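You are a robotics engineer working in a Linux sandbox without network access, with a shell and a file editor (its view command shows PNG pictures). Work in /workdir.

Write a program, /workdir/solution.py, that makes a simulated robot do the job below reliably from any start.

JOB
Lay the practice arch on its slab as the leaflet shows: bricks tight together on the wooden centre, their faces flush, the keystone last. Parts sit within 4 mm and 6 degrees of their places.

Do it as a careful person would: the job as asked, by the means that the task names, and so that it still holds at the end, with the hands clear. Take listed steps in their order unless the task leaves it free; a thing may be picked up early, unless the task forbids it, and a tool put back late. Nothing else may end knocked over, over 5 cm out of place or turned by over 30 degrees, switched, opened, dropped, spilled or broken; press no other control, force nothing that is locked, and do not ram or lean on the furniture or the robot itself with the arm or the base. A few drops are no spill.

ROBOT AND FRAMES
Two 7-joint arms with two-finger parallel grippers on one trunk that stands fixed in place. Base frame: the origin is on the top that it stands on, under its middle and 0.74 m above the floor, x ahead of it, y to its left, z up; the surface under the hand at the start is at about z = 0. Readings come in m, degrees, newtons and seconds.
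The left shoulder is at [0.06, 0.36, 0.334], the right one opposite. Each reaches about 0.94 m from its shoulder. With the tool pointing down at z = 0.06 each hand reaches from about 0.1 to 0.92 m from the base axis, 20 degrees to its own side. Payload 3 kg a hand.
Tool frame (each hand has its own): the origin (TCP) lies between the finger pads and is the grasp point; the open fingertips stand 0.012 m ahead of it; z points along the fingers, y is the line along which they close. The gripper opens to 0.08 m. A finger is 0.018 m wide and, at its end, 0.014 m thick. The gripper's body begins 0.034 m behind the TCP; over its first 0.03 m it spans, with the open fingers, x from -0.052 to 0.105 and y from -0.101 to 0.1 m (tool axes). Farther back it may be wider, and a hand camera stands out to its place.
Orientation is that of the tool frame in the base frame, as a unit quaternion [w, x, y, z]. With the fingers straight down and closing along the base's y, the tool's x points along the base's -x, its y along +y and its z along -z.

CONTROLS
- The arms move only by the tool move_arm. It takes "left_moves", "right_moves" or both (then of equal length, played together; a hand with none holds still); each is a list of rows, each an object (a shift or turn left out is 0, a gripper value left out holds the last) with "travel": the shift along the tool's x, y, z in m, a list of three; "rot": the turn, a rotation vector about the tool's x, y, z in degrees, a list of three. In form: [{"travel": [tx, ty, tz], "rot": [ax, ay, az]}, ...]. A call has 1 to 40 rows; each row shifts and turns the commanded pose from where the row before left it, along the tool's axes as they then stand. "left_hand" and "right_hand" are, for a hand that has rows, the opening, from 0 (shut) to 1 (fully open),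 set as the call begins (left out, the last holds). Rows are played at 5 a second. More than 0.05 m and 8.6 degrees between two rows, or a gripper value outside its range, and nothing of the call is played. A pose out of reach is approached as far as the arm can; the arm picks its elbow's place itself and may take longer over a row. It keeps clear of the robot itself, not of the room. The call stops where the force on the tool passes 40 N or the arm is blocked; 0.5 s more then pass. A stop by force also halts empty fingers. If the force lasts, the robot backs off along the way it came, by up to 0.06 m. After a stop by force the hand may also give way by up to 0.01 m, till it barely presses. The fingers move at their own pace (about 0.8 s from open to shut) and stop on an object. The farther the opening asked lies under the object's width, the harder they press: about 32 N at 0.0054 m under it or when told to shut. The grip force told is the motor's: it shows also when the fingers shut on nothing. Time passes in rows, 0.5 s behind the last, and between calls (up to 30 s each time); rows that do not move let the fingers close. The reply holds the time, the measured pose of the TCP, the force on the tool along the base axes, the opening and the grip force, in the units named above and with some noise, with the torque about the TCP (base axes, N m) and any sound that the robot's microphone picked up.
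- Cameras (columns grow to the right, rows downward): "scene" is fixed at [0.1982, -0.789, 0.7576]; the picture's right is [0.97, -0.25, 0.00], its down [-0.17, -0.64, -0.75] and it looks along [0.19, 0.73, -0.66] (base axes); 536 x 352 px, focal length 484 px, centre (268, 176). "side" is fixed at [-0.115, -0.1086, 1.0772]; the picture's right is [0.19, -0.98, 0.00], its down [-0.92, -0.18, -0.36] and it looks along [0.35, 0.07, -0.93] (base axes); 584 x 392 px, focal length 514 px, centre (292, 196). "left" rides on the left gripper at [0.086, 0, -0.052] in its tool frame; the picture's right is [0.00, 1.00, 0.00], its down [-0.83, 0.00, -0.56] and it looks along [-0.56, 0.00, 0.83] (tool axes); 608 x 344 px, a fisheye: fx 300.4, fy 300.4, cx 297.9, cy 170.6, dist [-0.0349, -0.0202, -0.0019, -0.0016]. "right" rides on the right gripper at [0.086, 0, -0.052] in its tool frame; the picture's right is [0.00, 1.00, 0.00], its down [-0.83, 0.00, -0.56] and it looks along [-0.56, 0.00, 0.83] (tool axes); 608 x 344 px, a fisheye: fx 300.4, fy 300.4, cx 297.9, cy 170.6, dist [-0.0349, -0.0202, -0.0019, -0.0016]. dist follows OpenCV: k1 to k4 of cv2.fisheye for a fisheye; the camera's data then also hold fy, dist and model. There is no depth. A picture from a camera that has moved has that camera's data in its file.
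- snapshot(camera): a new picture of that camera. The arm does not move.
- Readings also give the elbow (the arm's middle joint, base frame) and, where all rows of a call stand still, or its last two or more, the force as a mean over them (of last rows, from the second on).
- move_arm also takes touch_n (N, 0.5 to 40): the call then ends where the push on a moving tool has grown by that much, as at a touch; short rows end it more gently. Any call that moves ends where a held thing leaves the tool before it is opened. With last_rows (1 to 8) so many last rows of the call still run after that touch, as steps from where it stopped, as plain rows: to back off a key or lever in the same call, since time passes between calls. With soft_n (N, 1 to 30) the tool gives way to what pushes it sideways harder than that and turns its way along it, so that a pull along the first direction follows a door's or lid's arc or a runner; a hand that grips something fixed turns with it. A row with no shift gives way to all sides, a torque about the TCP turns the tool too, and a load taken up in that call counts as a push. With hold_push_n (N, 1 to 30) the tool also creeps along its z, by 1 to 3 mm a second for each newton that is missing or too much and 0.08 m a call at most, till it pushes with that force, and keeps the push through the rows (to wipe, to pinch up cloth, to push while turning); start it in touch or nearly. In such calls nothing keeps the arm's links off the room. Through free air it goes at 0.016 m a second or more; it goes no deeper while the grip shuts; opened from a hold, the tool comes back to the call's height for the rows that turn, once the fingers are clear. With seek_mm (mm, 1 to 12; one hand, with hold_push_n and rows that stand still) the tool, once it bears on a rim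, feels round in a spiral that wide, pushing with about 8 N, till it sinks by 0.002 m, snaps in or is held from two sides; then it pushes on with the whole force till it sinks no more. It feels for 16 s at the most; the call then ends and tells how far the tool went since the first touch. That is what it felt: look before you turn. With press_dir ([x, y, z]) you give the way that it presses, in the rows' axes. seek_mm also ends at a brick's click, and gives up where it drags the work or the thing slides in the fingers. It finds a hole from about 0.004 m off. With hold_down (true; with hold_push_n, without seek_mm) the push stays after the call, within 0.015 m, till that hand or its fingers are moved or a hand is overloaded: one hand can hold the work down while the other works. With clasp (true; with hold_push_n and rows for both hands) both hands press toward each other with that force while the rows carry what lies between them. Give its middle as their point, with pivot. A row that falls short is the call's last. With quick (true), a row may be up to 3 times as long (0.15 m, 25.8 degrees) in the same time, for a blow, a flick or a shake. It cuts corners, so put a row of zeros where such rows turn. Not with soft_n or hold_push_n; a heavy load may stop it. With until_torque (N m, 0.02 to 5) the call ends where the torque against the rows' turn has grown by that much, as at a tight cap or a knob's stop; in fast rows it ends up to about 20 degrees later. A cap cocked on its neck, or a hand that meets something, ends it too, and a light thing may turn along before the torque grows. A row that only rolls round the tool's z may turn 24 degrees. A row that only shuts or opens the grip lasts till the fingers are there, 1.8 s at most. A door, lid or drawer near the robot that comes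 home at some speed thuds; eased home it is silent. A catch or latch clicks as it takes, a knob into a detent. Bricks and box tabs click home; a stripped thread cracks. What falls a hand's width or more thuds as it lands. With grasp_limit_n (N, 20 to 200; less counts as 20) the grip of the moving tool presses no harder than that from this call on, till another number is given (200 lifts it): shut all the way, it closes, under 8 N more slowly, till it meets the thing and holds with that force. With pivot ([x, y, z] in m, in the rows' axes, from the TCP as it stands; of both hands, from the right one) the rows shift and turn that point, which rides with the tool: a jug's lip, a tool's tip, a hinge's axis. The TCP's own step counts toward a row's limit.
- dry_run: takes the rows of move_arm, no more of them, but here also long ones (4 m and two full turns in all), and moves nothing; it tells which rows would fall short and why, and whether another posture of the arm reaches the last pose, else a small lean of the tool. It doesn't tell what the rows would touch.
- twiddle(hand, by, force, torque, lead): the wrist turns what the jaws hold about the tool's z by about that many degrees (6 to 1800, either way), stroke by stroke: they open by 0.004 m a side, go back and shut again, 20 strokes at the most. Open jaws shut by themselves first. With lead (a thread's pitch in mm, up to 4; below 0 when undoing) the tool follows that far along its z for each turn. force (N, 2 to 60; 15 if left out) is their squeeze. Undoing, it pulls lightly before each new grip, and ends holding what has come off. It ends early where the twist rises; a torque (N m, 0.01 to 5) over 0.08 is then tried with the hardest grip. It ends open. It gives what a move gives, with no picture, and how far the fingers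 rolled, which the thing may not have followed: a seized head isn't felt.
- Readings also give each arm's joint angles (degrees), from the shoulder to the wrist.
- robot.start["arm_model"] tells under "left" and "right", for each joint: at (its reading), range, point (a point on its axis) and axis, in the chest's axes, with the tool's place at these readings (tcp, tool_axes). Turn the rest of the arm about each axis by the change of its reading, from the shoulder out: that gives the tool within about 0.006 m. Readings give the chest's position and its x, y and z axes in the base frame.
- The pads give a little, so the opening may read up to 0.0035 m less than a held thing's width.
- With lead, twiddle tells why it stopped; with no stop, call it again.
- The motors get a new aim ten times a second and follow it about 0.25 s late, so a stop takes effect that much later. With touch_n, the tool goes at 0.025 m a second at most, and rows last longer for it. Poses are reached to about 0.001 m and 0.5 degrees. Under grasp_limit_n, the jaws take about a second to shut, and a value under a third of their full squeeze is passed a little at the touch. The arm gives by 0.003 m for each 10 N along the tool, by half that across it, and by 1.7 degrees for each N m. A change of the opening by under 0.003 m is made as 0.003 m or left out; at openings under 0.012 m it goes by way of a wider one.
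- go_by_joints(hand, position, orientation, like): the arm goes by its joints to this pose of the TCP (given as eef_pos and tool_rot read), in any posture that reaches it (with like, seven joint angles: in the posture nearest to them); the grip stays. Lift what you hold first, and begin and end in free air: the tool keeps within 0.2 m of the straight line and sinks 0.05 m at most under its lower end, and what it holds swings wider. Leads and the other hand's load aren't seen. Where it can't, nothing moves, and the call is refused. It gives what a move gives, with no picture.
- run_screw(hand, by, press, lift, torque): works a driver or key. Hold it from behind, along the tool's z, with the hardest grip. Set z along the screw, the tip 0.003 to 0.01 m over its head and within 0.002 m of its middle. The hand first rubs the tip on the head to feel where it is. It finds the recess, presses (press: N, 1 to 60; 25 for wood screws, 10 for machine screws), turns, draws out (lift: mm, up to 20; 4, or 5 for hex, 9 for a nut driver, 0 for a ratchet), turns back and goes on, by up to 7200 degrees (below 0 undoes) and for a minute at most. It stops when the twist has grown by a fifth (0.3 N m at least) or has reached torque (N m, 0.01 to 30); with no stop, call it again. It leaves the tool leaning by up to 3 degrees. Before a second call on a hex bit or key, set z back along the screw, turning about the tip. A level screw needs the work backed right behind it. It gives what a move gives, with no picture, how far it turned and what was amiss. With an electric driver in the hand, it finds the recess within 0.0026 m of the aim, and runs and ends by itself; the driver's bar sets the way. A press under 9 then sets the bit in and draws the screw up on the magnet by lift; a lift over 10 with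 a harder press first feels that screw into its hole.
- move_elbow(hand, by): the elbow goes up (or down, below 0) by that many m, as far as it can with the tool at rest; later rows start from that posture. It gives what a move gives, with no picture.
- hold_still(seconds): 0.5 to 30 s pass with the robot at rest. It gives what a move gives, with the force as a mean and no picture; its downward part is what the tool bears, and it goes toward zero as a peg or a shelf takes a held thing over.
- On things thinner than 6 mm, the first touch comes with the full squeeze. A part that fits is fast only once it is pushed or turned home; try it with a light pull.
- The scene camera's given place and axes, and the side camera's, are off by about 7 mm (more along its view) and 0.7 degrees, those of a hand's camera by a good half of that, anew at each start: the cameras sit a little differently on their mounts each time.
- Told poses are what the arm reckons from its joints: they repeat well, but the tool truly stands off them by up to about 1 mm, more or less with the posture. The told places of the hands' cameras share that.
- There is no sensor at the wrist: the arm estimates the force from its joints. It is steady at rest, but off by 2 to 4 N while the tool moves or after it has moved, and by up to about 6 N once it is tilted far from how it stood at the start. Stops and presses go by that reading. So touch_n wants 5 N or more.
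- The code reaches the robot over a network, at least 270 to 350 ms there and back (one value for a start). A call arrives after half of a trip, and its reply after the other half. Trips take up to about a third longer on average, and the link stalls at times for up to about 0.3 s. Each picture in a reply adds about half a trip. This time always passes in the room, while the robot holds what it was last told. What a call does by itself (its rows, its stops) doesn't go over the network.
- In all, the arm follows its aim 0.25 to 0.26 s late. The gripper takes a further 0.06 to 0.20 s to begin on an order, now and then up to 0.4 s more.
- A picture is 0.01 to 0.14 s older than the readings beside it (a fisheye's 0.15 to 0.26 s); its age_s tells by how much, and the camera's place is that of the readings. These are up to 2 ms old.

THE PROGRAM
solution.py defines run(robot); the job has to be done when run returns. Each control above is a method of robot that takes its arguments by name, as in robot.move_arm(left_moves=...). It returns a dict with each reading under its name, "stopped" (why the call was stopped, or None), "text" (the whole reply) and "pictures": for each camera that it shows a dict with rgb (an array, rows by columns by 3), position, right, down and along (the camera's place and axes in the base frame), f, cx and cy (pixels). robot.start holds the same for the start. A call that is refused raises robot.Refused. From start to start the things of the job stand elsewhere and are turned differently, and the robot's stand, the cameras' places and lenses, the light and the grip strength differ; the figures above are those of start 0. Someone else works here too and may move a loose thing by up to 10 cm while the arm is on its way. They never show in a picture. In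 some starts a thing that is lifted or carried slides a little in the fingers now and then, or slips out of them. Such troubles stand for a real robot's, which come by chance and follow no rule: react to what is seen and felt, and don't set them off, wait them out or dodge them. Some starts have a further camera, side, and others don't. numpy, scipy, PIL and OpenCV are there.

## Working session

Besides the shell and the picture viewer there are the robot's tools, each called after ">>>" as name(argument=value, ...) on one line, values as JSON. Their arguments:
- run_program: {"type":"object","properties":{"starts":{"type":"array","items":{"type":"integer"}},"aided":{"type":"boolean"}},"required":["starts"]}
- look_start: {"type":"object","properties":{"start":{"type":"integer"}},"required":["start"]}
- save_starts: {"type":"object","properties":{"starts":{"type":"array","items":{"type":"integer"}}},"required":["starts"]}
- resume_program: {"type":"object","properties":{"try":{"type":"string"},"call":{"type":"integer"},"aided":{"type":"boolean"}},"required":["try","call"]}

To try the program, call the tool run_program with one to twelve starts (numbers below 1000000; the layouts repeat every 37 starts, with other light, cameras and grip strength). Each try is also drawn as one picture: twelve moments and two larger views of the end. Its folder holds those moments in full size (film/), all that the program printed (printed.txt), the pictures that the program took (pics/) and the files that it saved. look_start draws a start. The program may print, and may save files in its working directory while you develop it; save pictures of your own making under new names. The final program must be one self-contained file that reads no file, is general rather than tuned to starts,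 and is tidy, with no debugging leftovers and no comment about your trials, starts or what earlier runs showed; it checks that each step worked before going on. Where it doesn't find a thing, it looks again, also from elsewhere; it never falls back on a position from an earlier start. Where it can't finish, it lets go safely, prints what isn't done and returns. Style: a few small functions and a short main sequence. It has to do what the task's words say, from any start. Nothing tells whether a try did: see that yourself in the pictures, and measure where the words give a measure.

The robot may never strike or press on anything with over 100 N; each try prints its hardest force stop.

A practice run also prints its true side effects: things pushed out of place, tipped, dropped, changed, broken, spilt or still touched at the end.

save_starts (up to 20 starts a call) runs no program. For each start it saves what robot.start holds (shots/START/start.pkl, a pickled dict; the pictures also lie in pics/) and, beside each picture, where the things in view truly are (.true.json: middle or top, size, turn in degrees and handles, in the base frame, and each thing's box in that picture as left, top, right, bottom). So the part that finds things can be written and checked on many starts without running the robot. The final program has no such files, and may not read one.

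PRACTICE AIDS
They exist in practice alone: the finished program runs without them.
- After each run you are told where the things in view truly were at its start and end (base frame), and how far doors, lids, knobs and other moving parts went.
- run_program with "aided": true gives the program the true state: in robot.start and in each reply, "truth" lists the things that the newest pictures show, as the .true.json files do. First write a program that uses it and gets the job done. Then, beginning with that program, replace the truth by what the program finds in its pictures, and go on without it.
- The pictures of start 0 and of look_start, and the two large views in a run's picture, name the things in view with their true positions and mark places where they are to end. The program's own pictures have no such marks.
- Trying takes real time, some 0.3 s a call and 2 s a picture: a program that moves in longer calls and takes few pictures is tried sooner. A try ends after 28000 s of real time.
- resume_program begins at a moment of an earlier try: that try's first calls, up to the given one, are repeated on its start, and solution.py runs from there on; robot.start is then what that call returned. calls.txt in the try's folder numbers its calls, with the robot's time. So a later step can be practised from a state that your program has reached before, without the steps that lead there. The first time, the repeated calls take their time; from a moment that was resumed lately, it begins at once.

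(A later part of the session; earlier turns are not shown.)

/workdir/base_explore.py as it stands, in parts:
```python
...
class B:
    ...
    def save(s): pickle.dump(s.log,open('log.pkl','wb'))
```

View /workdir/v/a.png

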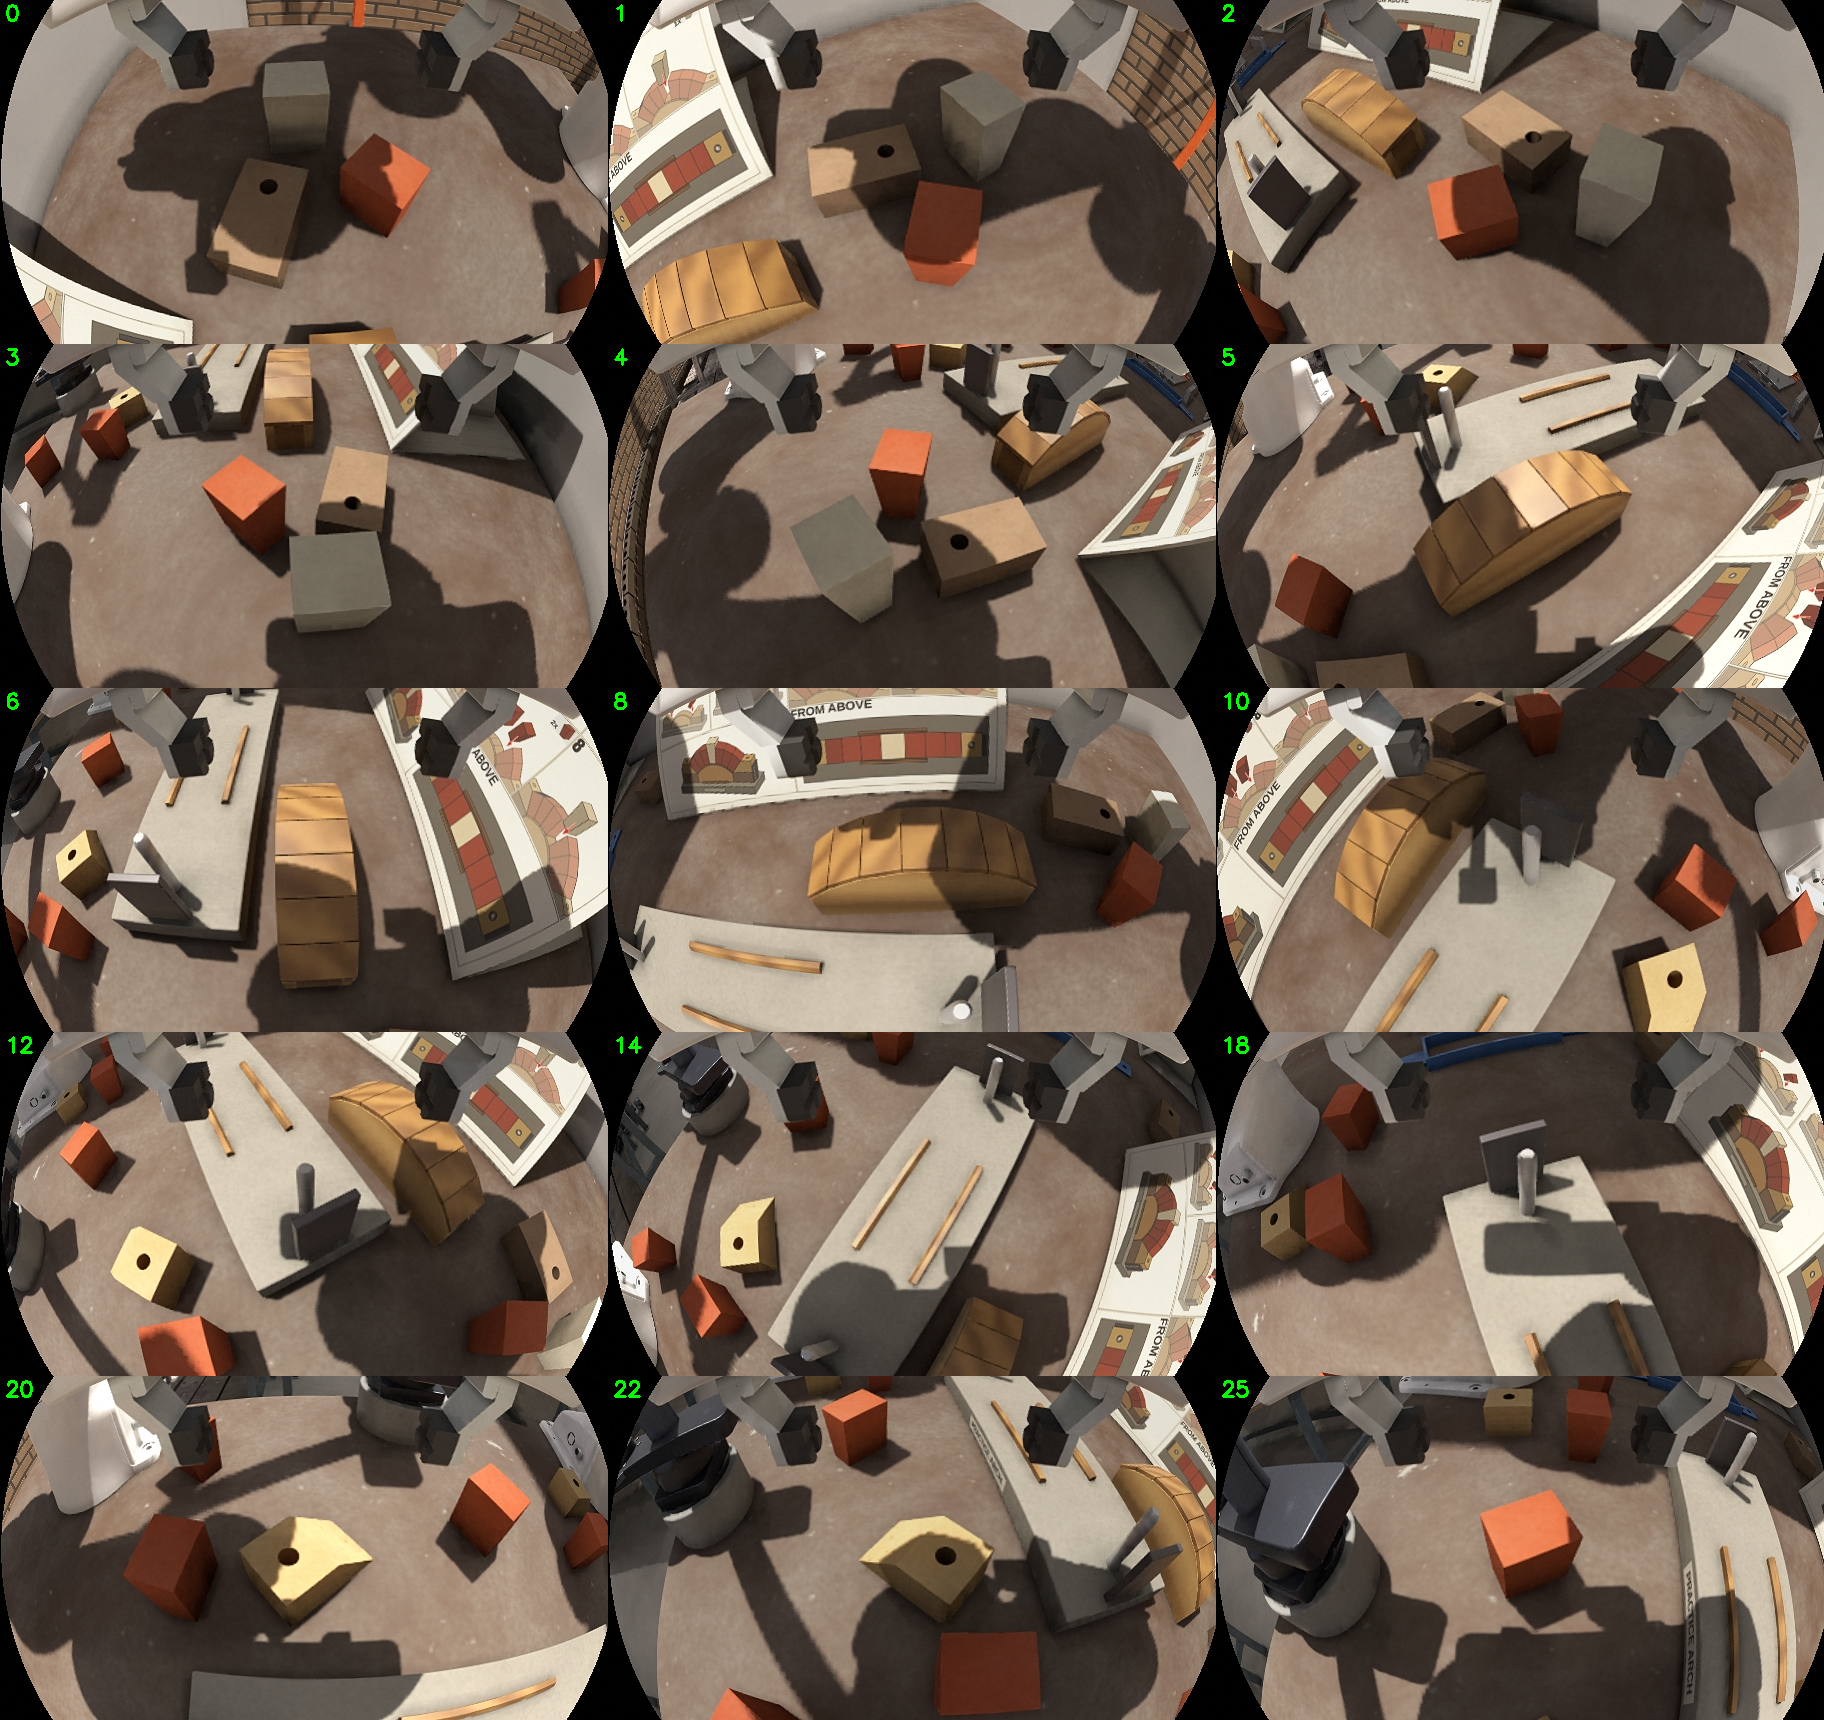

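View /workdir/v/b.png

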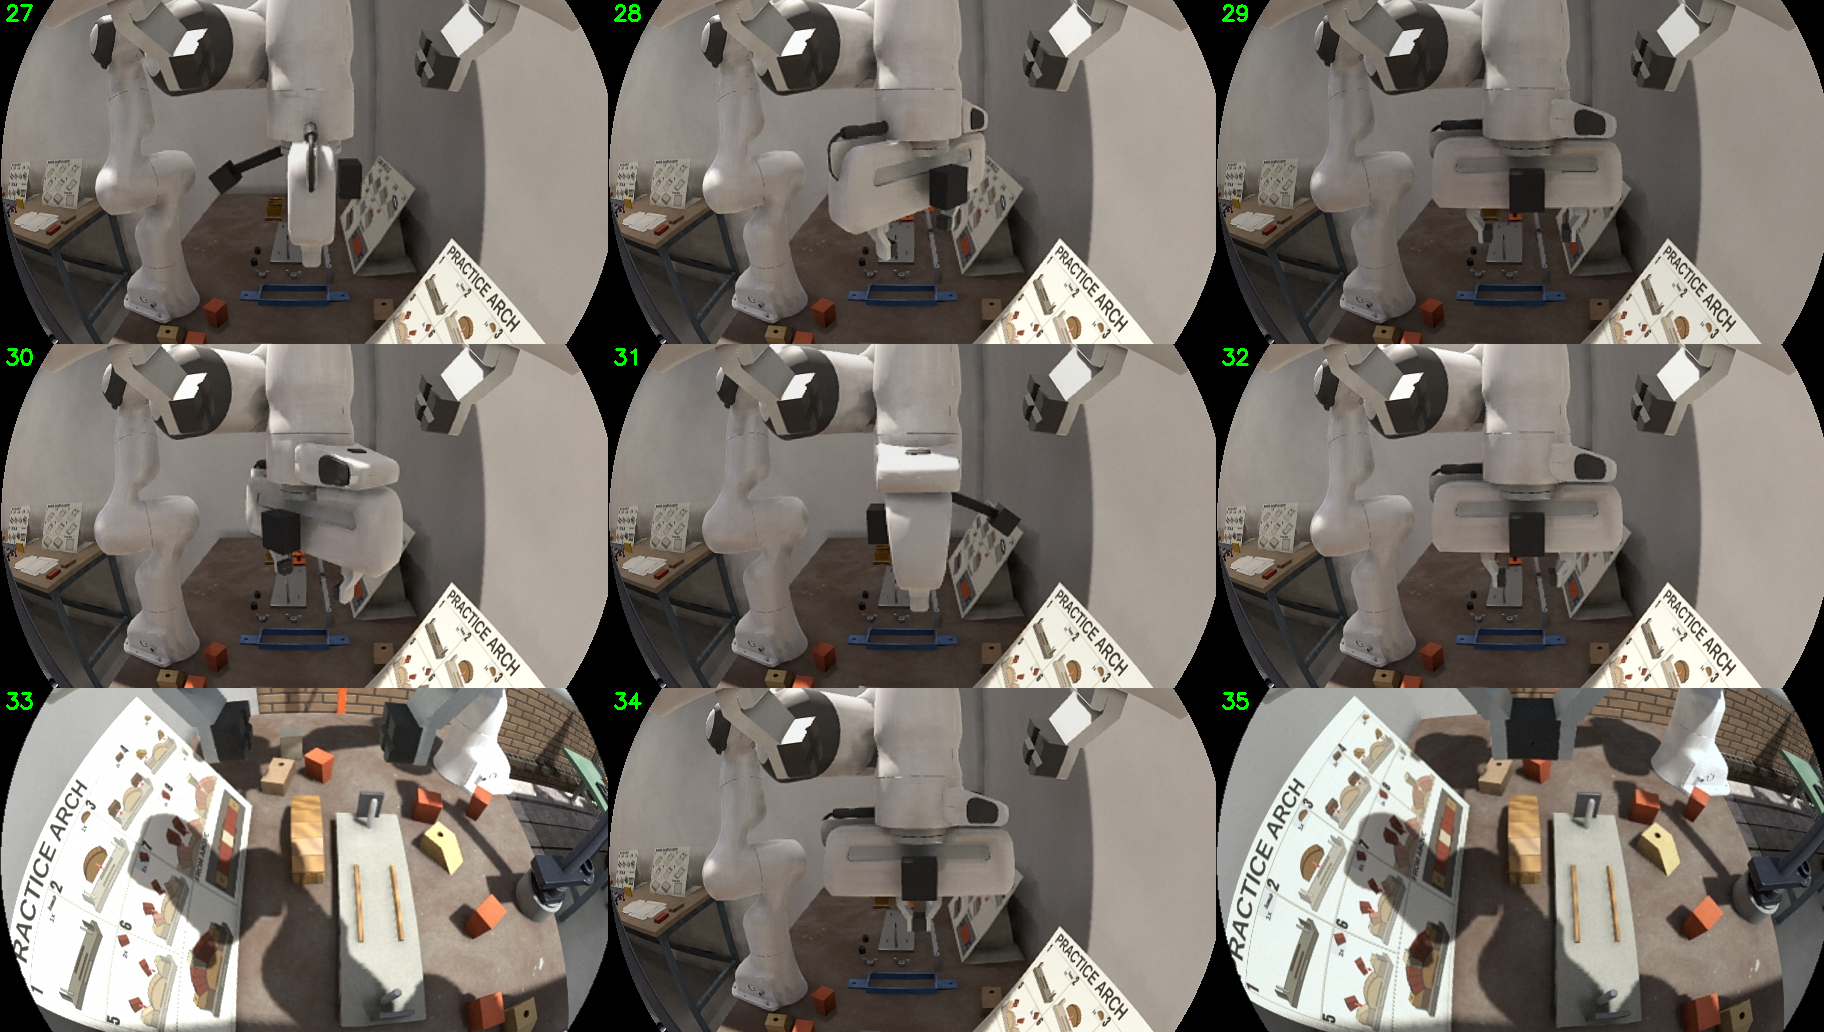

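```bash
cd /workdir; cat > meas.py <<'E'
import numpy as np, cv2, pickle, sys
from scipy.spatial.transform import Rotation as Rot
from scipy.spatial import ConvexHull
from scipy.optimize import least_squares
L=pickle.load(open('runs/005_start0/log.pkl','rb'))
def proj(pic,R,C,P):
    q=(P-C)@R; r=np.hypot(q[:,0],q[:,1])+1e-12; th=np.arctan2(r,q[:,2]); k=pic['dist']
    d=th*(1+k[0]*th**2+k[1]*th**4+k[2]*th**6+k[3]*th**8)
    return np.column_stack([pic['f']*d*q[:,0]/r+pic['cx'],pic['f']*d*q[:,1]/r+pic['cy']]),th
S0=dict(bw0=25.7,bw1=38,bh=55,bd=46,kw0=25.7,kw1=41.6,kh=71,kd=46,pl=78,ph=34,pd=46,phx=20,phr=6,sl=78,sh=39,sd=46,st=39,shx=20,shr=6,s0=.5,
 L=344,W=110,H=20,px=140,pr=5,pz=86,pz2=89,pr2=3,e0=163,e1=169,ew=46,ez=89,rl=100,r0=24,r1=30,rz=25,cR=115,ca=12.857,ch=67,cd=46,cl=161)
def prism(prof,y0,y1):
    n=len(prof); V=np.array([[x,y,z] for y in(y0,y1) for x,z in prof],float)
    return V
def box(x0,x1,y0,y1,z0,z1): return prism([(x0,z0),(x1,z0),(x1,z1),(x0,z1)],y0,y1)
def ring(x,r,z,n=48): a=np.arange(n)*2*np.pi/n; return np.column_stack([x+r*np.cos(a),r*np.sin(a),z+0*a])
def shapes(s):
    g=type('o',(),s); o={}
    o['brick']=[prism([(-g.bw0/2,0),(g.bw0/2,0),(g.bw1/2,g.bh),(-g.bw1/2,g.bh)],-g.bd/2,g.bd/2)],[]
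    o['key']=[prism([(-g.kw0/2,0),(g.kw0/2,0),(g.kw1/2,g.kh),(-g.kw1/2,g.kh)],-g.kd/2,g.kd/2)],[]
    o['pier']=[box(-g.pl/2,g.pl/2,-g.pd/2,g.pd/2,0,g.ph)],[ring(g.phx,g.phr,g.ph,24)]
    o['skew']=[prism([(-g.sl/2,0),(g.sl/2,0),(g.sl/2,g.sh),(g.sl/2-g.st,g.sh)],-g.sd/2,g.sd/2)],[ring(g.shx,g.shr,g.sh,24)]
    sol=[box(-g.L/2,g.L/2,-g.W/2,g.W/2,0,g.H)]
    for k in(1,-1):
        sol+=[box(k*g.e0,k*g.e1,-g.ew/2,g.ew/2,g.H,g.ez),box(-g.rl/2,g.rl/2,k*g.r0,k*g.r1,g.H,g.rz),np.vstack([ring(k*g.px,g.pr,g.H),ring(k*g.px,g.pr,g.pz),ring(k*g.px,g.pr2,g.pz2)])]
    o['slab']=sol,[]
    a=np.radians(g.ca); Rv=g.cR/np.cos(a/2)
    top=[(Rv*np.sin(t),g.ch-g.cR+Rv*np.cos(t)) for t in a*np.arange(3.5,-4,-1)]
    o['centre']=[prism([(-g.cl/2,0),(g.cl/2,0)]+top,-g.cd/2,g.cd/2)],[]
    return o
def topo(V):
    H=ConvexHull(V); E=[]
    for i,(sx,nb) in enumerate(zip(H.simplices,H.neighbors)):
        for k,j in enumerate(nb):
            c=H.equations[i,:3]@H.equations[j,:3]
            if j>i and c<1-1e-7: E.append((*np.delete(sx,k),H.equations[i,:3],H.equations[j,:3],c))
    return E,np.unique(np.round(H.equations,6),axis=0)
B=[('slab',.328,.003,-91),('centre',.43,-.122,-87),('pier',.489,-.279,-103),('skew',.193,-.101,-49+180),('brick',.159,.039,-56),('brick',.188,.183,3),('brick',.21,-.187,78),('brick',.408,-.298,49),('key',.467,-.367,94)]
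views=[l for l in L[:27]]
keys=list(S0)
def unpack(x):
    s=dict(zip(keys,x[:len(keys)])); x=x[len(keys):]
    b=x[:3*len(B)].reshape(-1,3); x=x[3*len(B):]
    return s,b,x[:10],x[10:].reshape(-1,6)
def cam(v,m,e):
    p=dict(v['pic']); R=Rot.from_matrix(np.column_stack([p['right'],p['down'],p['along']])).as_matrix()
    p['f']=p['f']+m[6]; p['cx']+=m[7]; p['cy']+=m[8]
    return p,Rot.from_rotvec(e[3:]/1000).as_matrix()@R@Rot.from_rotvec(m[3:6]/1000).as_matrix(),p['position']+R@m[:3]/1000+e[:3]/1000+[0,0,m[9]/1000]
def RT(b): return Rot.from_euler('z',b[2],degrees=True).as_matrix(),np.array([b[0],b[1],0])/1000
def allV(s,b):
    sh=shapes(s); out=[]
    for (k,*_),bb in zip(B,b):
        R,t=RT(bb)
        for V in sh[k][0]+sh[k][1]: out.append(V@R.T/1000+t)
    return out
def samples(s,b):
    sh=shapes(s); off=0; S=[]; planes=[]
    for (k,*_),bb in zip(B,b):
        R,t=RT(bb)
        for V in sh[k][0]:
            E,pl=topo(V); n=pl[:,:3]@R.T; planes.append(np.column_stack([n,pl[:,3]/1000-n@t]))
            for i,j,n1,n2,c in E:
                ln=np.linalg.norm(V[i]-V[j]); m=max(1,int(ln/3))
                low=max(V[i,2],V[j,2])<.1
                for f in (np.arange(m)+.5)/m: S.append((off+i,off+j,f,*(R@n1),*(R@n2),c,low))
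            off+=len(V)
        for V in sh[k][1]:
            for i in range(len(V)): S.append((off+i,off+(i+1)%len(V),.5,0,0,1,0,0,1,0,0))
            off+=len(V)
    return np.array(S),planes
def hidden(P,C,planes):
    h=np.zeros(len(P),bool)
    for pl in planes:
        a=P@pl[:,:3].T+pl[:,3]+.0003; d=(C-P)@pl[:,:3].T+1e-15
        t=-a/d
        h|=np.where(d<0,t,0).max(1).clip(0)<np.where(d>0,t,1).min(1).clip(None,1)
    return h
def match(x,reach,draw=None):
    s,b,m,e=unpack(x); S,planes=samples(s,b); V=np.vstack(allV(s,b)); I,J=S[:,0].astype(int),S[:,1].astype(int)
    P=V[I]+(V[J]-V[I])*S[:,2:3]; T=V[J]-V[I]; T/=np.linalg.norm(T,axis=1)[:,None]; out=[]
    for vi,v in enumerate(views):
        p,R,C=cam(v,m,e[vi]); D=C-P; D/=np.linalg.norm(D,axis=1)[:,None]
        f1,f2=(S[:,3:6]*D).sum(1),(S[:,6:9]*D).sum(1)
        uv,th=proj(p,R,C,P)
        ok=np.where(S[:,9]>.95,f1*f2<0,(np.maximum(f1,f2)>.1)&~((np.minimum(f1,f2)>0)&(np.minimum(f1,f2)<.1)))&(th<.9)&(uv[:,1]>8)&(uv[:,1]<336)&~((uv[:,1]>245)&(abs(abs(uv[:,0]-298)-150)<62))
        ok[ok]=~hidden(P[ok],C,planes); idx=np.where(ok)[0]; uv=uv[idx]
        t=proj(p,R,C,P[idx]+T[idx]*1e-4)[0]-uv; t/=np.linalg.norm(t,axis=1)[:,None]; n=t[:,::-1]*[1,-1]
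        d=np.arange(-reach-1,reach+1.01,.25); im=cv2.GaussianBlur(p['rgb'].astype(np.float32),(0,0),.6)
        pr=0
        for k in(-1,0,1):
            q=(uv[:,None]+n[:,None]*d[None,:,None]+t[:,None]*k).astype(np.float32); pr=pr+cv2.remap(im,q[...,0],q[...,1],cv2.INTER_CUBIC)/3
        g=np.linalg.norm(pr[:,4:]-pr[:,:-4],axis=2); dd=d[2:-2]
        pk=(g[:,1:-1]>=g[:,2:])&(g[:,1:-1]>g[:,:-2]); sc=pk*np.minimum(g[:,1:-1],25)*np.exp(-dd[1:-1]**2/reach**2*1.5); k=sc.argmax(1)+1; r=np.arange(len(k))
        a,bb,c=g[r,k-1],g[r,k],g[r,k+1]; o=dd[k]+.25*.5*(a-c)/(a-2*bb+c-1e-9)
        w=np.clip((sc.max(1)-2)/10,0,1)*np.where(S[idx,10]>0,.4,1); o=np.where(w>0,o,0)
        out.append((I[idx],J[idx],S[idx,2:3],uv+n*o[:,None],n,w))
        if draw and vi in draw:
            z=4; im=cv2.resize(p['rgb'][...,::-1],None,fx=z,fy=z,interpolation=cv2.INTER_CUBIC)
            for u,oo,ww in zip(uv,o,w): cv2.circle(im,tuple(np.round((u+.5)*z-.5).astype(int)),1,(255,0,0) if ww==0 else (0,255,0) if abs(oo)<.5 else (0,0,255),-1)
            cv2.imwrite(f'v/m{vi}.png',im[::-1,::-1])
    return out
def res(x,M,x0):
    s,b,m,e=unpack(x); V=np.vstack(allV(s,b)); r=[]
    for vi,(I,J,f,uv,n,w) in enumerate(M):
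        p,R,C=cam(views[vi],m,e[vi]); r.append(((proj(p,R,C,V[I]+(V[J]-V[I])*f)[0]-uv)*n).sum(1)*w)
    return np.concatenate(r)
if __name__=='__main__':
    x=np.r_[[S0[k] for k in keys],np.array([(b[1]*1000,b[2]*1000,b[3]) for b in B]).ravel(),np.zeros(10+6*len(views))]
    x0=x.copy()
    for it,reach in enumerate([12,12,10,8,6,6,5,4,4,3,3,2,2,2,1.5,1.5,1.5]):
        M=match(x,reach)
        sig=np.r_[np.full(len(keys),.001 if it<3 else 3),np.full(3*len(B),.01 if it<2 else 5),[5]*3,[10]*3,[.001 if it<7 else 2]*3,.001 if it<7 else 1,np.tile([.02]*3+[.05]*3,len(views))*(1 if it<7 else 3)]
        r=res(x,M,x0); Jm=np.column_stack([(res(x+np.eye(len(x))[k]*1e-3,M,x0)-r)/1e-3 for k in range(len(x))]); dx=0*x
        for _ in range(5):
            w=1/(1+((r+Jm@dx)/(reach/5))**2)
            dx=-np.linalg.solve((Jm.T*w)@Jm+np.diag(1/sig**2),(Jm.T*w)@r+(x-x0)/sig**2)
        x=x+dx
        print(it,len(r),np.median(abs(r)).round(3),unpack(x)[2].round(2),flush=True)
    s,b,m,e=unpack(x); print({k:round(float(v),2) for k,v in s.items()}); print(b.round(1)); print(e.std(0).round(2))
    match(x,2,range(27)); np.save('meas.npy',x)
    for l in L[::5]:
        p,R=l['pose']; c=l['pic']; print(l['hand'],((c['position']-p)@R*1000).round(1),(c['along']@R).round(4),(c['right']@R).round(4))
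E
time python3 meas.py
```

```text
0 22916 1.787 [ 1.26  0.26 -2.41  9.36  2.37  3.73  0.    0.   -0.   -0.  ]
1 22795 0.99 [ 1.76  0.11 -2.81 10.63  1.89  4.64  0.    0.   -0.   -0.  ]
2 22856 0.866 [ 1.94 -0.14 -3.03 10.41  1.22  5.09  0.    0.   -0.    0.  ]
3 22872 0.639 [ 2.01 -0.92 -3.72  4.44  1.24  5.25  0.    0.   -0.   -0.  ]
4 22980 0.24 [ 2.07 -0.92 -3.83  4.07  0.97  5.19  0.    0.   -0.   -0.  ]
5 22845 0.225 [ 2.08 -0.97 -3.85  3.8   0.93  5.13  0.    0.   -0.   -0.  ]
6 22811 0.21 [ 2.1  -1.03 -3.8   3.64  0.81  5.12  0.    0.   -0.   -0.  ]
7 22811 0.197 [ 2.12 -0.56 -4.9   4.05  1.26  5.08  0.37  0.16 -0.11 -1.37]
8 22763 0.168 [ 2.14 -0.55 -4.92  4.    1.01  5.1   0.38  0.11 -0.1  -1.45]
9 22697 0.159 [ 2.15 -0.58 -4.89  3.85  0.6   5.19  0.36  0.01 -0.08 -1.44]
10 22664 0.159 [ 2.16 -0.57 -4.91  3.84  0.46  5.21  0.36 -0.01 -0.08 -1.44]
11 22655 0.146 [ 2.17 -0.57 -4.91  3.79  0.09  5.31  0.34 -0.1  -0.07 -1.42]
12 22635 0.145 [ 2.18 -0.55 -4.93  3.79  0.06  5.32  0.35 -0.1  -0.07 -1.45]
13 22299 0.145 [ 2.18 -0.55 -4.94  3.8   0.08  5.33  0.36 -0.1  -0.06 -1.44]
14 22678 0.134 [ 2.17 -0.59 -4.91  3.75  0.06  5.39  0.35 -0.11 -0.08 -1.39]
15 22675 0.134 [ 2.18 -0.59 -4.91  3.73 -0.03  5.4   0.35 -0.13 -0.07 -1.39]
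16 22677 0.135 [ 2.18 -0.59 -4.91  3.7  -0.1   5.4   0.35 -0.14 -0.07 -1.39]
{'bw0': 25.23, 'bw1': 38.0, 'bh': 54.6, 'bd': 45.53, 'kw0': 25.38, 'kw1': 41.65, 'kh': 70.61, 'kd': 45.68, 'pl': 77.76, 'ph': 33.61, 'pd': 45.76, 'phx': 18.99, 'phr': 6.0, 'sl': 76.21, 'sh': 38.65, 'sd': 49.99, 'st': 38.22, 'shx': 24.49, 'shr': 6.91, 's0': 0.5, 'L': 342.88, 'W': 109.3, 'H': 25.88, 'px': 139.95, 'pr': 5.16, 'pz': 84.44, 'pz2': 88.79, 'pr2': 3.47, 'e0': 161.04, 'e1': 166.43, 'ew': 39.5, 'ez': 82.42, 'rl': 100.43, 'r0': 24.32, 'r1': 29.07, 'rz': 25.95, 'cR': 113.76, 'ca': 12.71, 'ch': 66.95, 'cd': 45.82, 'cl': 159.91}
[[ 328.     2.2  -90.7]
 [ 430.  -123.4  -87.5]
 [ 488.  -279.8 -103.4]
 [ 192.9 -102.   133.8]
 [ 158.7   37.9  -56.6]
 [ 187.5  182.3    3.2]
 [ 209.1 -187.5   77.8]
 [ 407.8 -298.6   48.9]
 [ 466.6 -367.9   94.1]]
[0.04 0.03 0.03 0.05 0.06 0.04]
right [ 86.   -0.7 -53.2] [-0.5643  0.0012  0.8256] [2.9e-03 1.0e+00 5.0e-04]
right [ 86.3   0.3 -53. ] [-0.5619  0.0019  0.8272] [ 2.1e-03  1.0e+00 -9.0e-04]
right [ 86.3  -0.6 -53.1] [-0.5627  0.0011  0.8267] [3.e-03 1.e+00 7.e-04]
right [ 87.2   0.  -52.6] [-5.622e-01  3.000e-04  8.270e-01] [1.2e-03 1.0e+00 6.0e-04]
right [ 86.    0.4 -53.3] [-0.5612  0.0028  0.8277] [ 0.0025  1.     -0.0018]
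right [ 86.7   0.8 -53.1] [-5.614e-01 -4.000e-04  8.276e-01] [9.0000e-04 1.0001e+00 1.1000e-03]
right [ 86.1   0.6 -53.5] [-0.5609  0.0012  0.8279] [2.1e-03 1.0e+00 1.0e-04]
left [ 86.1  -0.1 -51.9] [-0.5638  0.0033  0.8258] [ 0.0029  1.     -0.002 ]
real	0m40.949s
user	0m46.102s
sys	0m1.650s
```

```bash
cd /workdir; python3 - <<'E'
import cv2,numpy as np
a=cv2.imread('v/m20.png')[450:1100,850:1600]; b=cv2.imread('v/m22.png')[450:1100,950:1700]; c=cv2.imread('v/m18.png')[300:1376,850:1850]; d=cv2.imread('v/m5.png')[0:1150,650:1750]
M=np.zeros((1800,2100,3),np.uint8); M[:650,:750]=a; M[:650,750:1500]=b; M[650:650+1076,:1000]=c; M[650:,1000:]=d
cv2.imwrite('v/a.png',M)
E
```

```text
(no output)
```

View /workdir/v/a.png

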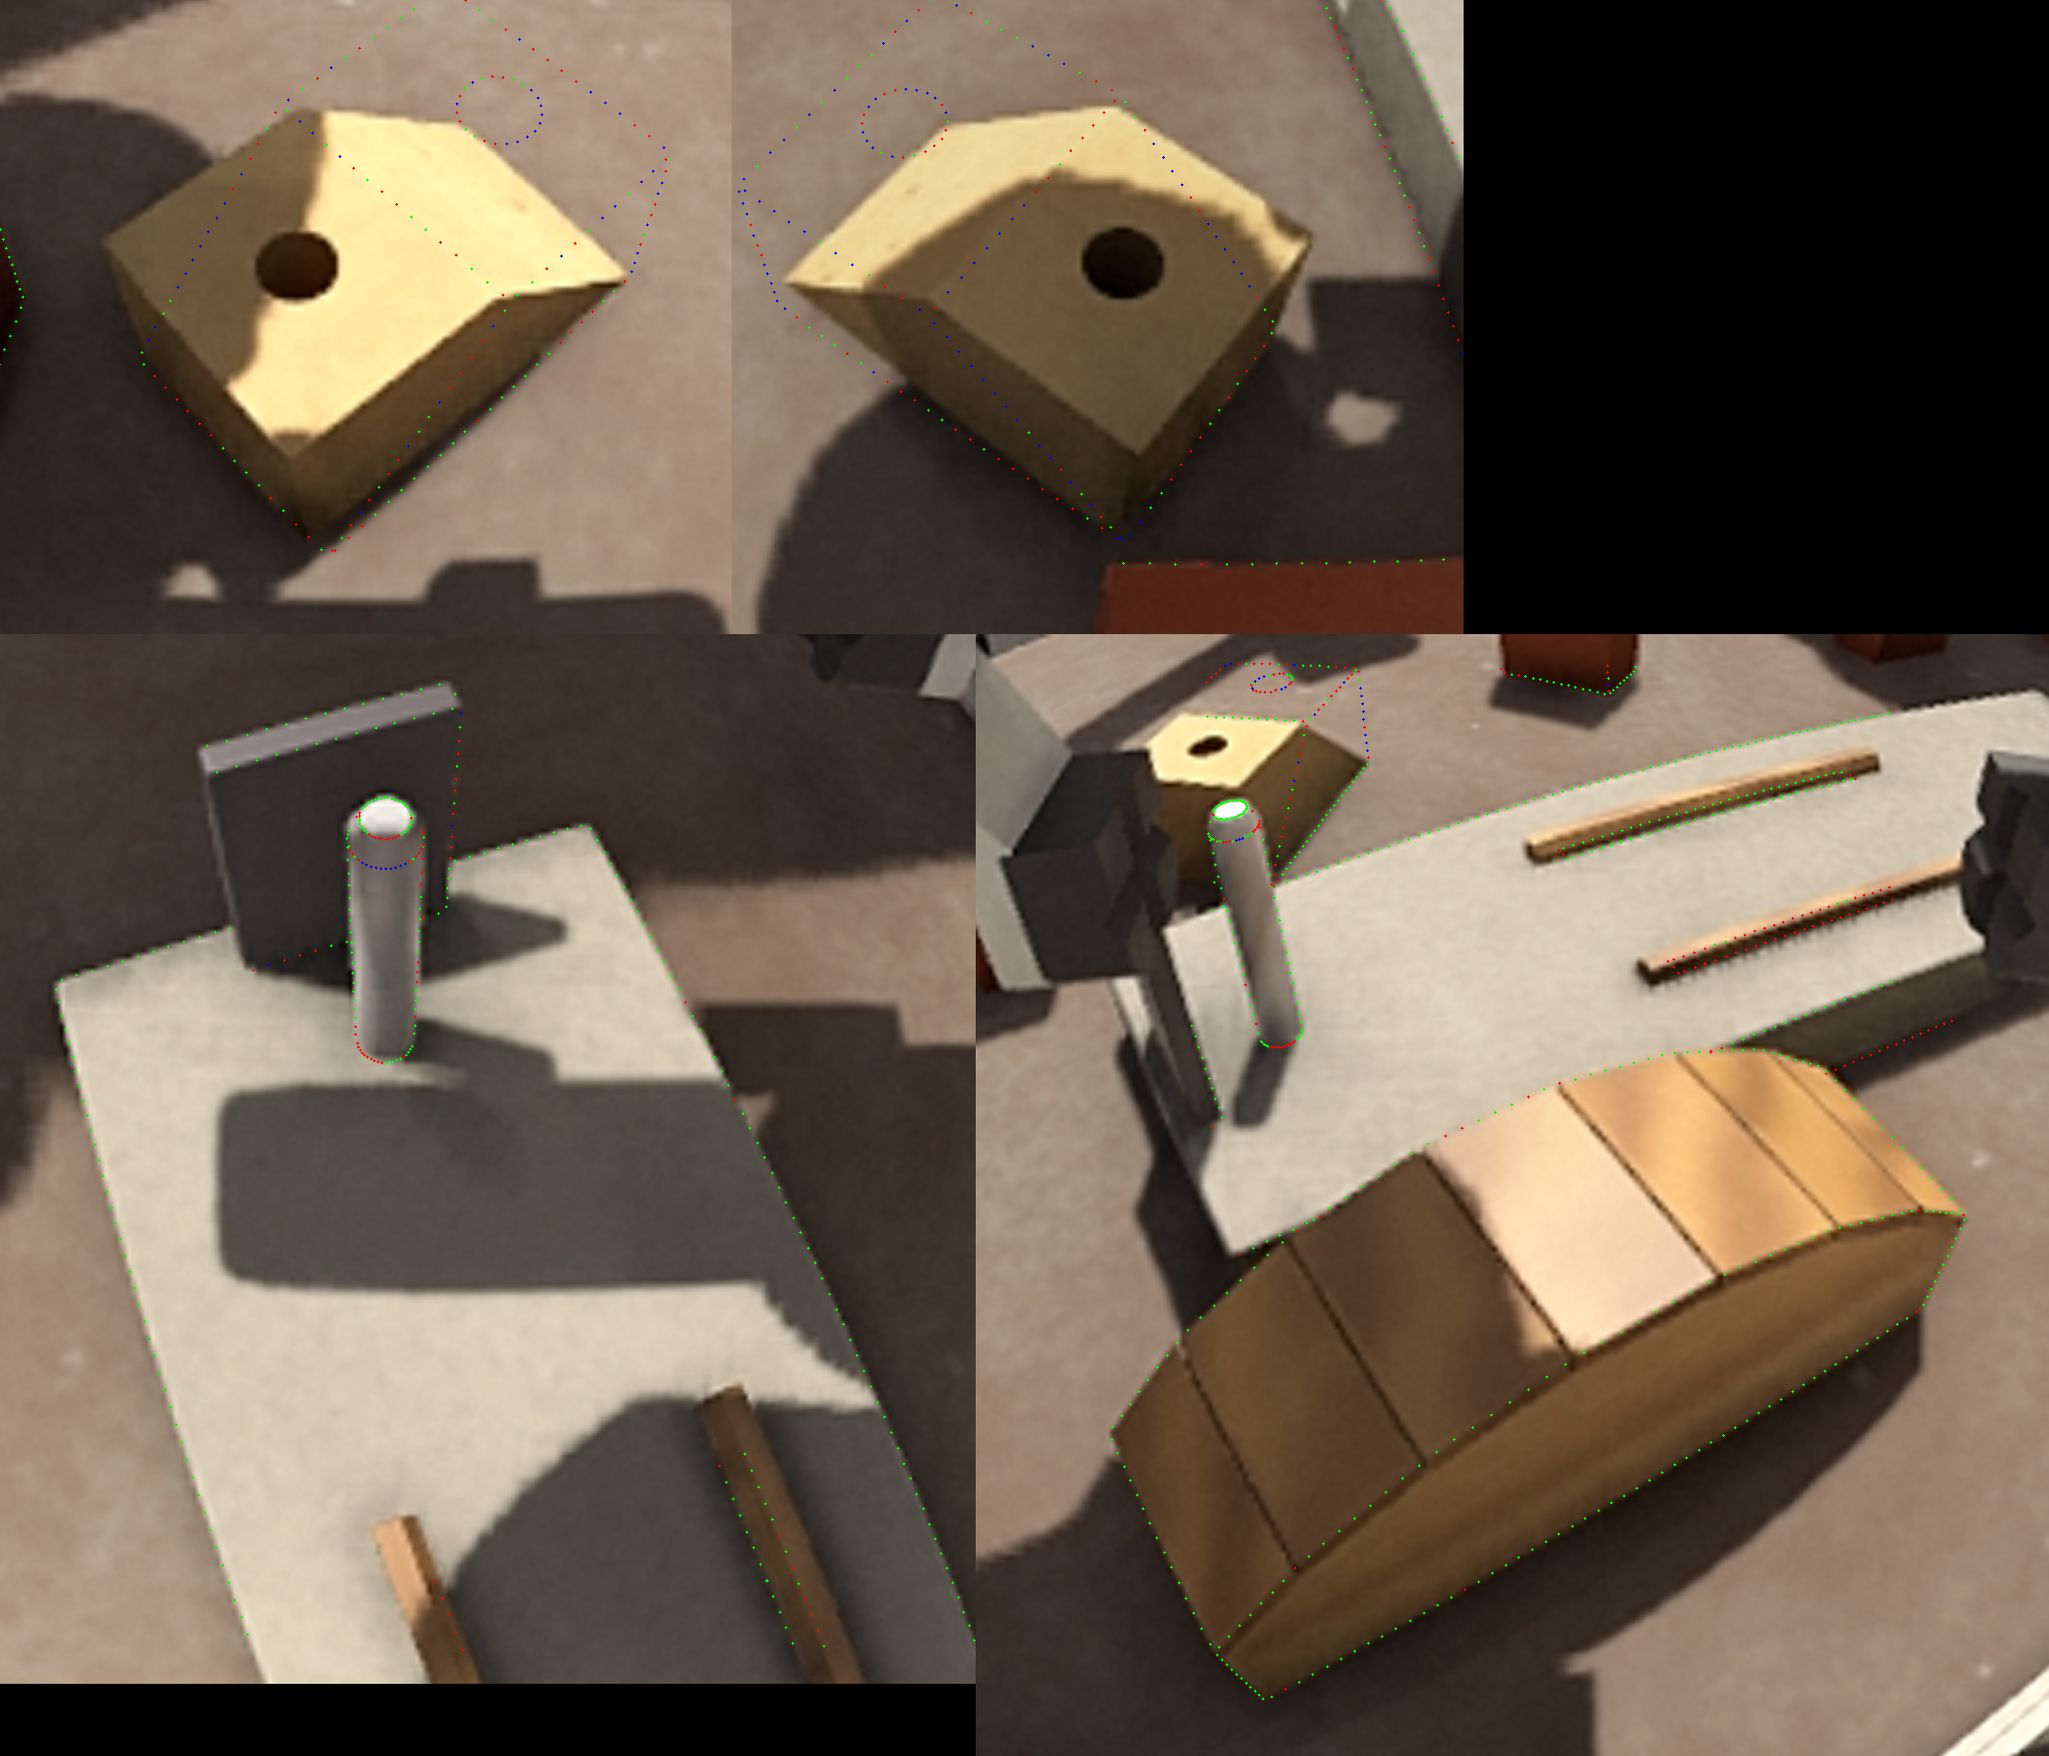

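```bash
cd /workdir; sed -i "s/-49+180/-49/; s/H=20,px=140/H=26,px=140/; s/e0=163,e1=169,ew=46,ez=89,rl=100,r0=24,r1=30,rz=25/e0=161,e1=166.5,ew=40,ez=82.5,rl=110,r0=24,r1=29,rz=30.5/; s/phx=20/phx=19/; s/shx=20/shx=19/; s/st=39/st=39/" meas.py; python3 meas.py | tail -22 | head -14; python3 - <<'E'
import cv2,numpy as np
a=cv2.imread('v/m20.png')[450:1100,850:1600]; d=cv2.imread('v/m5.png')[0:650,950:1900]
cv2.imwrite('v/a.png',np.hstack([a,d]))
import pickle
L=pickle.load(open('runs/005_start0/log.pkl','rb'))
for l in L[:12]+L[27:]:
    p,R=l['pose']; c=l['pic']; print(l['hand'],((c['position']-p)@R*1000).round(1),(c['along']@R).round(4),(c['right']@R).round(4),l['reading'][l['hand']+'_tool_rot'],l['reading'][l['hand']+'_eef_pos'],l['reading']['left_width'],c['position'])
E
```

```text
14 23328 0.14 [ 2.17 -0.57 -4.91  3.8  -0.21  5.4   0.33 -0.17 -0.08 -1.39]
15 23335 0.14 [ 2.18 -0.56 -4.92  3.78 -0.29  5.41  0.33 -0.18 -0.08 -1.4 ]
16 23306 0.14 [ 2.18 -0.55 -4.93  3.77 -0.26  5.41  0.33 -0.17 -0.07 -1.41]
{'bw0': 25.23, 'bw1': 38.01, 'bh': 54.62, 'bd': 45.53, 'kw0': 25.38, 'kw1': 41.65, 'kh': 70.63, 'kd': 45.68, 'pl': 77.75, 'ph': 33.63, 'pd': 45.76, 'phx': 18.98, 'phr': 6.0, 'sl': 77.12, 'sh': 38.27, 'sd': 45.79, 'st': 38.11, 'shx': 18.68, 'shr': 6.08, 's0': 0.5, 'L': 342.87, 'W': 109.3, 'H': 25.91, 'px': 139.95, 'pr': 5.15, 'pz': 83.56, 'pz2': 88.81, 'pr2': 3.46, 'e0': 161.05, 'e1': 166.44, 'ew': 39.48, 'ez': 82.42, 'rl': 118.49, 'r0': 24.31, 'r1': 29.08, 'rz': 26.04, 'cR': 113.78, 'ca': 12.71, 'ch': 66.97, 'cd': 45.82, 'cl': 159.91}
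[[ 328.     2.2  -90.7]
 [ 430.  -123.4  -87.5]
 [ 488.  -279.9 -103.4]
 [ 192.4 -101.4  -49.5]
 [ 158.7   37.9  -56.6]
 [ 187.5  182.3    3.2]
 [ 209.1 -187.5   77.8]
 [ 407.8 -298.6   48.9]
 [ 466.6 -367.9   94.1]]
[0.04 0.04 0.03 0.06 0.06 0.04]
right [ 86.   -0.7 -53.2] [-0.5643  0.0012  0.8256] [2.9e-03 1.0e+00 5.0e-04] [0.005, 0.706, 0.708, -0.007] [0.4547, -0.2812, 0.1483] 0.08 [ 0.4539 -0.1943  0.2   ]
right [ 86.3  -0.3 -53.3] [-5.621e-01 -2.000e-04  8.271e-01] [0.0012 1.0001 0.0011] [0.008, 0.259, 0.966, -0.001] [0.4309, -0.2966, 0.148] 0.08 [ 0.3552 -0.2534  0.1999]
right [ 87.3   0.1 -52.8] [-0.5631  0.      0.8264] [3.e-04 1.e+00 2.e-04] [0.007, -0.259, 0.966, 0.0] [0.4306, -0.3242, 0.1481] 0.08 [ 0.3543 -0.368   0.1997]
right [ 86.5   0.3 -53. ] [-0.5617  0.0015  0.8274] [ 2.e-03  1.e+00 -5.e-04] [-0.009, 0.707, -0.707, -0.007] [0.4553, -0.3381, 0.1484] 0.08 [ 0.4549 -0.4258  0.1994]
right [ 86.3   0.3 -53.1] [-0.5617  0.0029  0.8273] [ 0.0026  1.     -0.0017] [-0.004, 0.966, -0.26, -0.011] [0.4786, -0.3233, 0.1484] 0.08 [ 0.5541 -0.3676  0.1995]
right [ 86.3   0.3 -53. ] [-0.5619  0.0019  0.8272] [ 2.1e-03  1.0e+00 -9.0e-04] [0.005, 0.966, -0.256, 0.018] [0.4484, -0.1328, 0.1534] 0.08 [ 0.5215 -0.1748  0.2096]
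right [ 86.6   0.4 -53.1] [-5.614e-01  4.000e-04  8.276e-01] [0.0025 1.     0.0012] [-0.012, -0.706, 0.708, -0.015] [0.4301, -0.144, 0.1551] 0.08 [ 0.4292 -0.2285  0.2115]
right [ 86.9  -0.1 -53.4] [-5.618e-01 -3.000e-04  8.273e-01] [0.0016 1.     0.0014] [-0.017, -0.26, 0.966, -0.006] [0.4107, -0.1329, 0.1544] 0.08 [ 0.3372 -0.1755  0.2109]
right [ 86.9  -0.3 -53.3] [-5.624e-01 -4.000e-04  8.269e-01] [7.e-04 1.e+00 1.e-03] [-0.02, 0.001, 1.0, 0.001] [0.4085, -0.1223, 0.155] 0.08 [ 0.3238 -0.1225  0.2117]
right [ 86.4  -0.8 -52.9] [-0.5638  0.0015  0.826 ] [ 1.7e-03  1.0e+00 -7.0e-04] [-0.013, 0.5, 0.866, 0.008] [0.4196, -0.1027, 0.155] 0.08 [ 0.3765 -0.0297  0.2105]
right [ 86.3  -0.6 -53.1] [-0.5627  0.0011  0.8267] [3.e-03 1.e+00 7.e-04] [-0.047, 0.5, 0.864, 0.028] [0.3248, -0.1321, 0.1573] 0.08 [ 0.2844 -0.0631  0.2195]
right [ 86.9  -0.6 -53.3] [-5.614e-01 -5.000e-04  8.275e-01] [0.0017 1.     0.0017] [-0.052, 0.0, 0.999, 0.0] [0.3209, -0.1399, 0.1564] 0.08 [ 0.24   -0.1405  0.2184]
right [ 86.1   0.6 -53.5] [-0.5609  0.0013  0.828 ] [0.0022 1.     0.    ] [0.246, -0.66, 0.665, 0.248] [0.4207, -0.1007, 0.5178] 0.08 [ 0.4195 -0.2008  0.5019]
right [ 86.    0.6 -53.4] [-0.5609  0.0012  0.8279] [0.0022 1.     0.    ] [0.246, -0.66, 0.665, 0.248] [0.4207, -0.1008, 0.5178] 0.08 [ 0.4195 -0.2008  0.5019]
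right [ 86.1   0.5 -53.5] [-0.5609  0.0013  0.8279] [0.0022 1.     0.    ] [0.246, -0.66, 0.665, 0.248] [0.4206, -0.1007, 0.5178] 0.08 [ 0.4195 -0.2008  0.5019]
right [ 86.1   0.6 -53.5] [-0.5609  0.0012  0.8279] [2.1e-03 1.0e+00 1.0e-04] [0.246, -0.66, 0.665, 0.248] [0.4207, -0.1007, 0.5178] 0.08 [ 0.4195 -0.2008  0.5019]
right [ 86.    0.6 -53.4] [-0.5609  0.0012  0.8279] [2.1e-03 1.0e+00 1.0e-04] [0.246, -0.66, 0.665, 0.248] [0.4207, -0.1008, 0.5178] 0.08 [ 0.4195 -0.2008  0.5019]
right [ 86.1   0.6 -53.5] [-0.5609  0.0013  0.828 ] [0.0022 1.     0.    ] [0.246, -0.66, 0.665, 0.248] [0.4207, -0.1007, 0.5178] 0.0481 [ 0.4195 -0.2008  0.5019]
left [ 86.1  -0.3 -51.5] [-0.565   0.0018  0.8251] [ 2.6e-03  1.0e+00 -4.0e-04] [-0.001, 0.709, 0.705, 0.0] [0.42, 0.1, 0.3503] 0.0481 [0.4203 0.186  0.4019]
right [ 86.    0.6 -53.4] [-0.5609  0.0013  0.8279] [0.0022 1.     0.    ] [0.246, -0.66, 0.665, 0.248] [0.4207, -0.1008, 0.5178] 0.0 [ 0.4195 -0.2008  0.5019]
left [ 86.1  -0.1 -51.9] [-0.5638  0.0033  0.8258] [ 0.0029  1.     -0.002 ] [-0.001, 0.706, 0.708, -0.001] [0.42, 0.0999, 0.3502] 0.0 [0.4198 0.186  0.4021]
```

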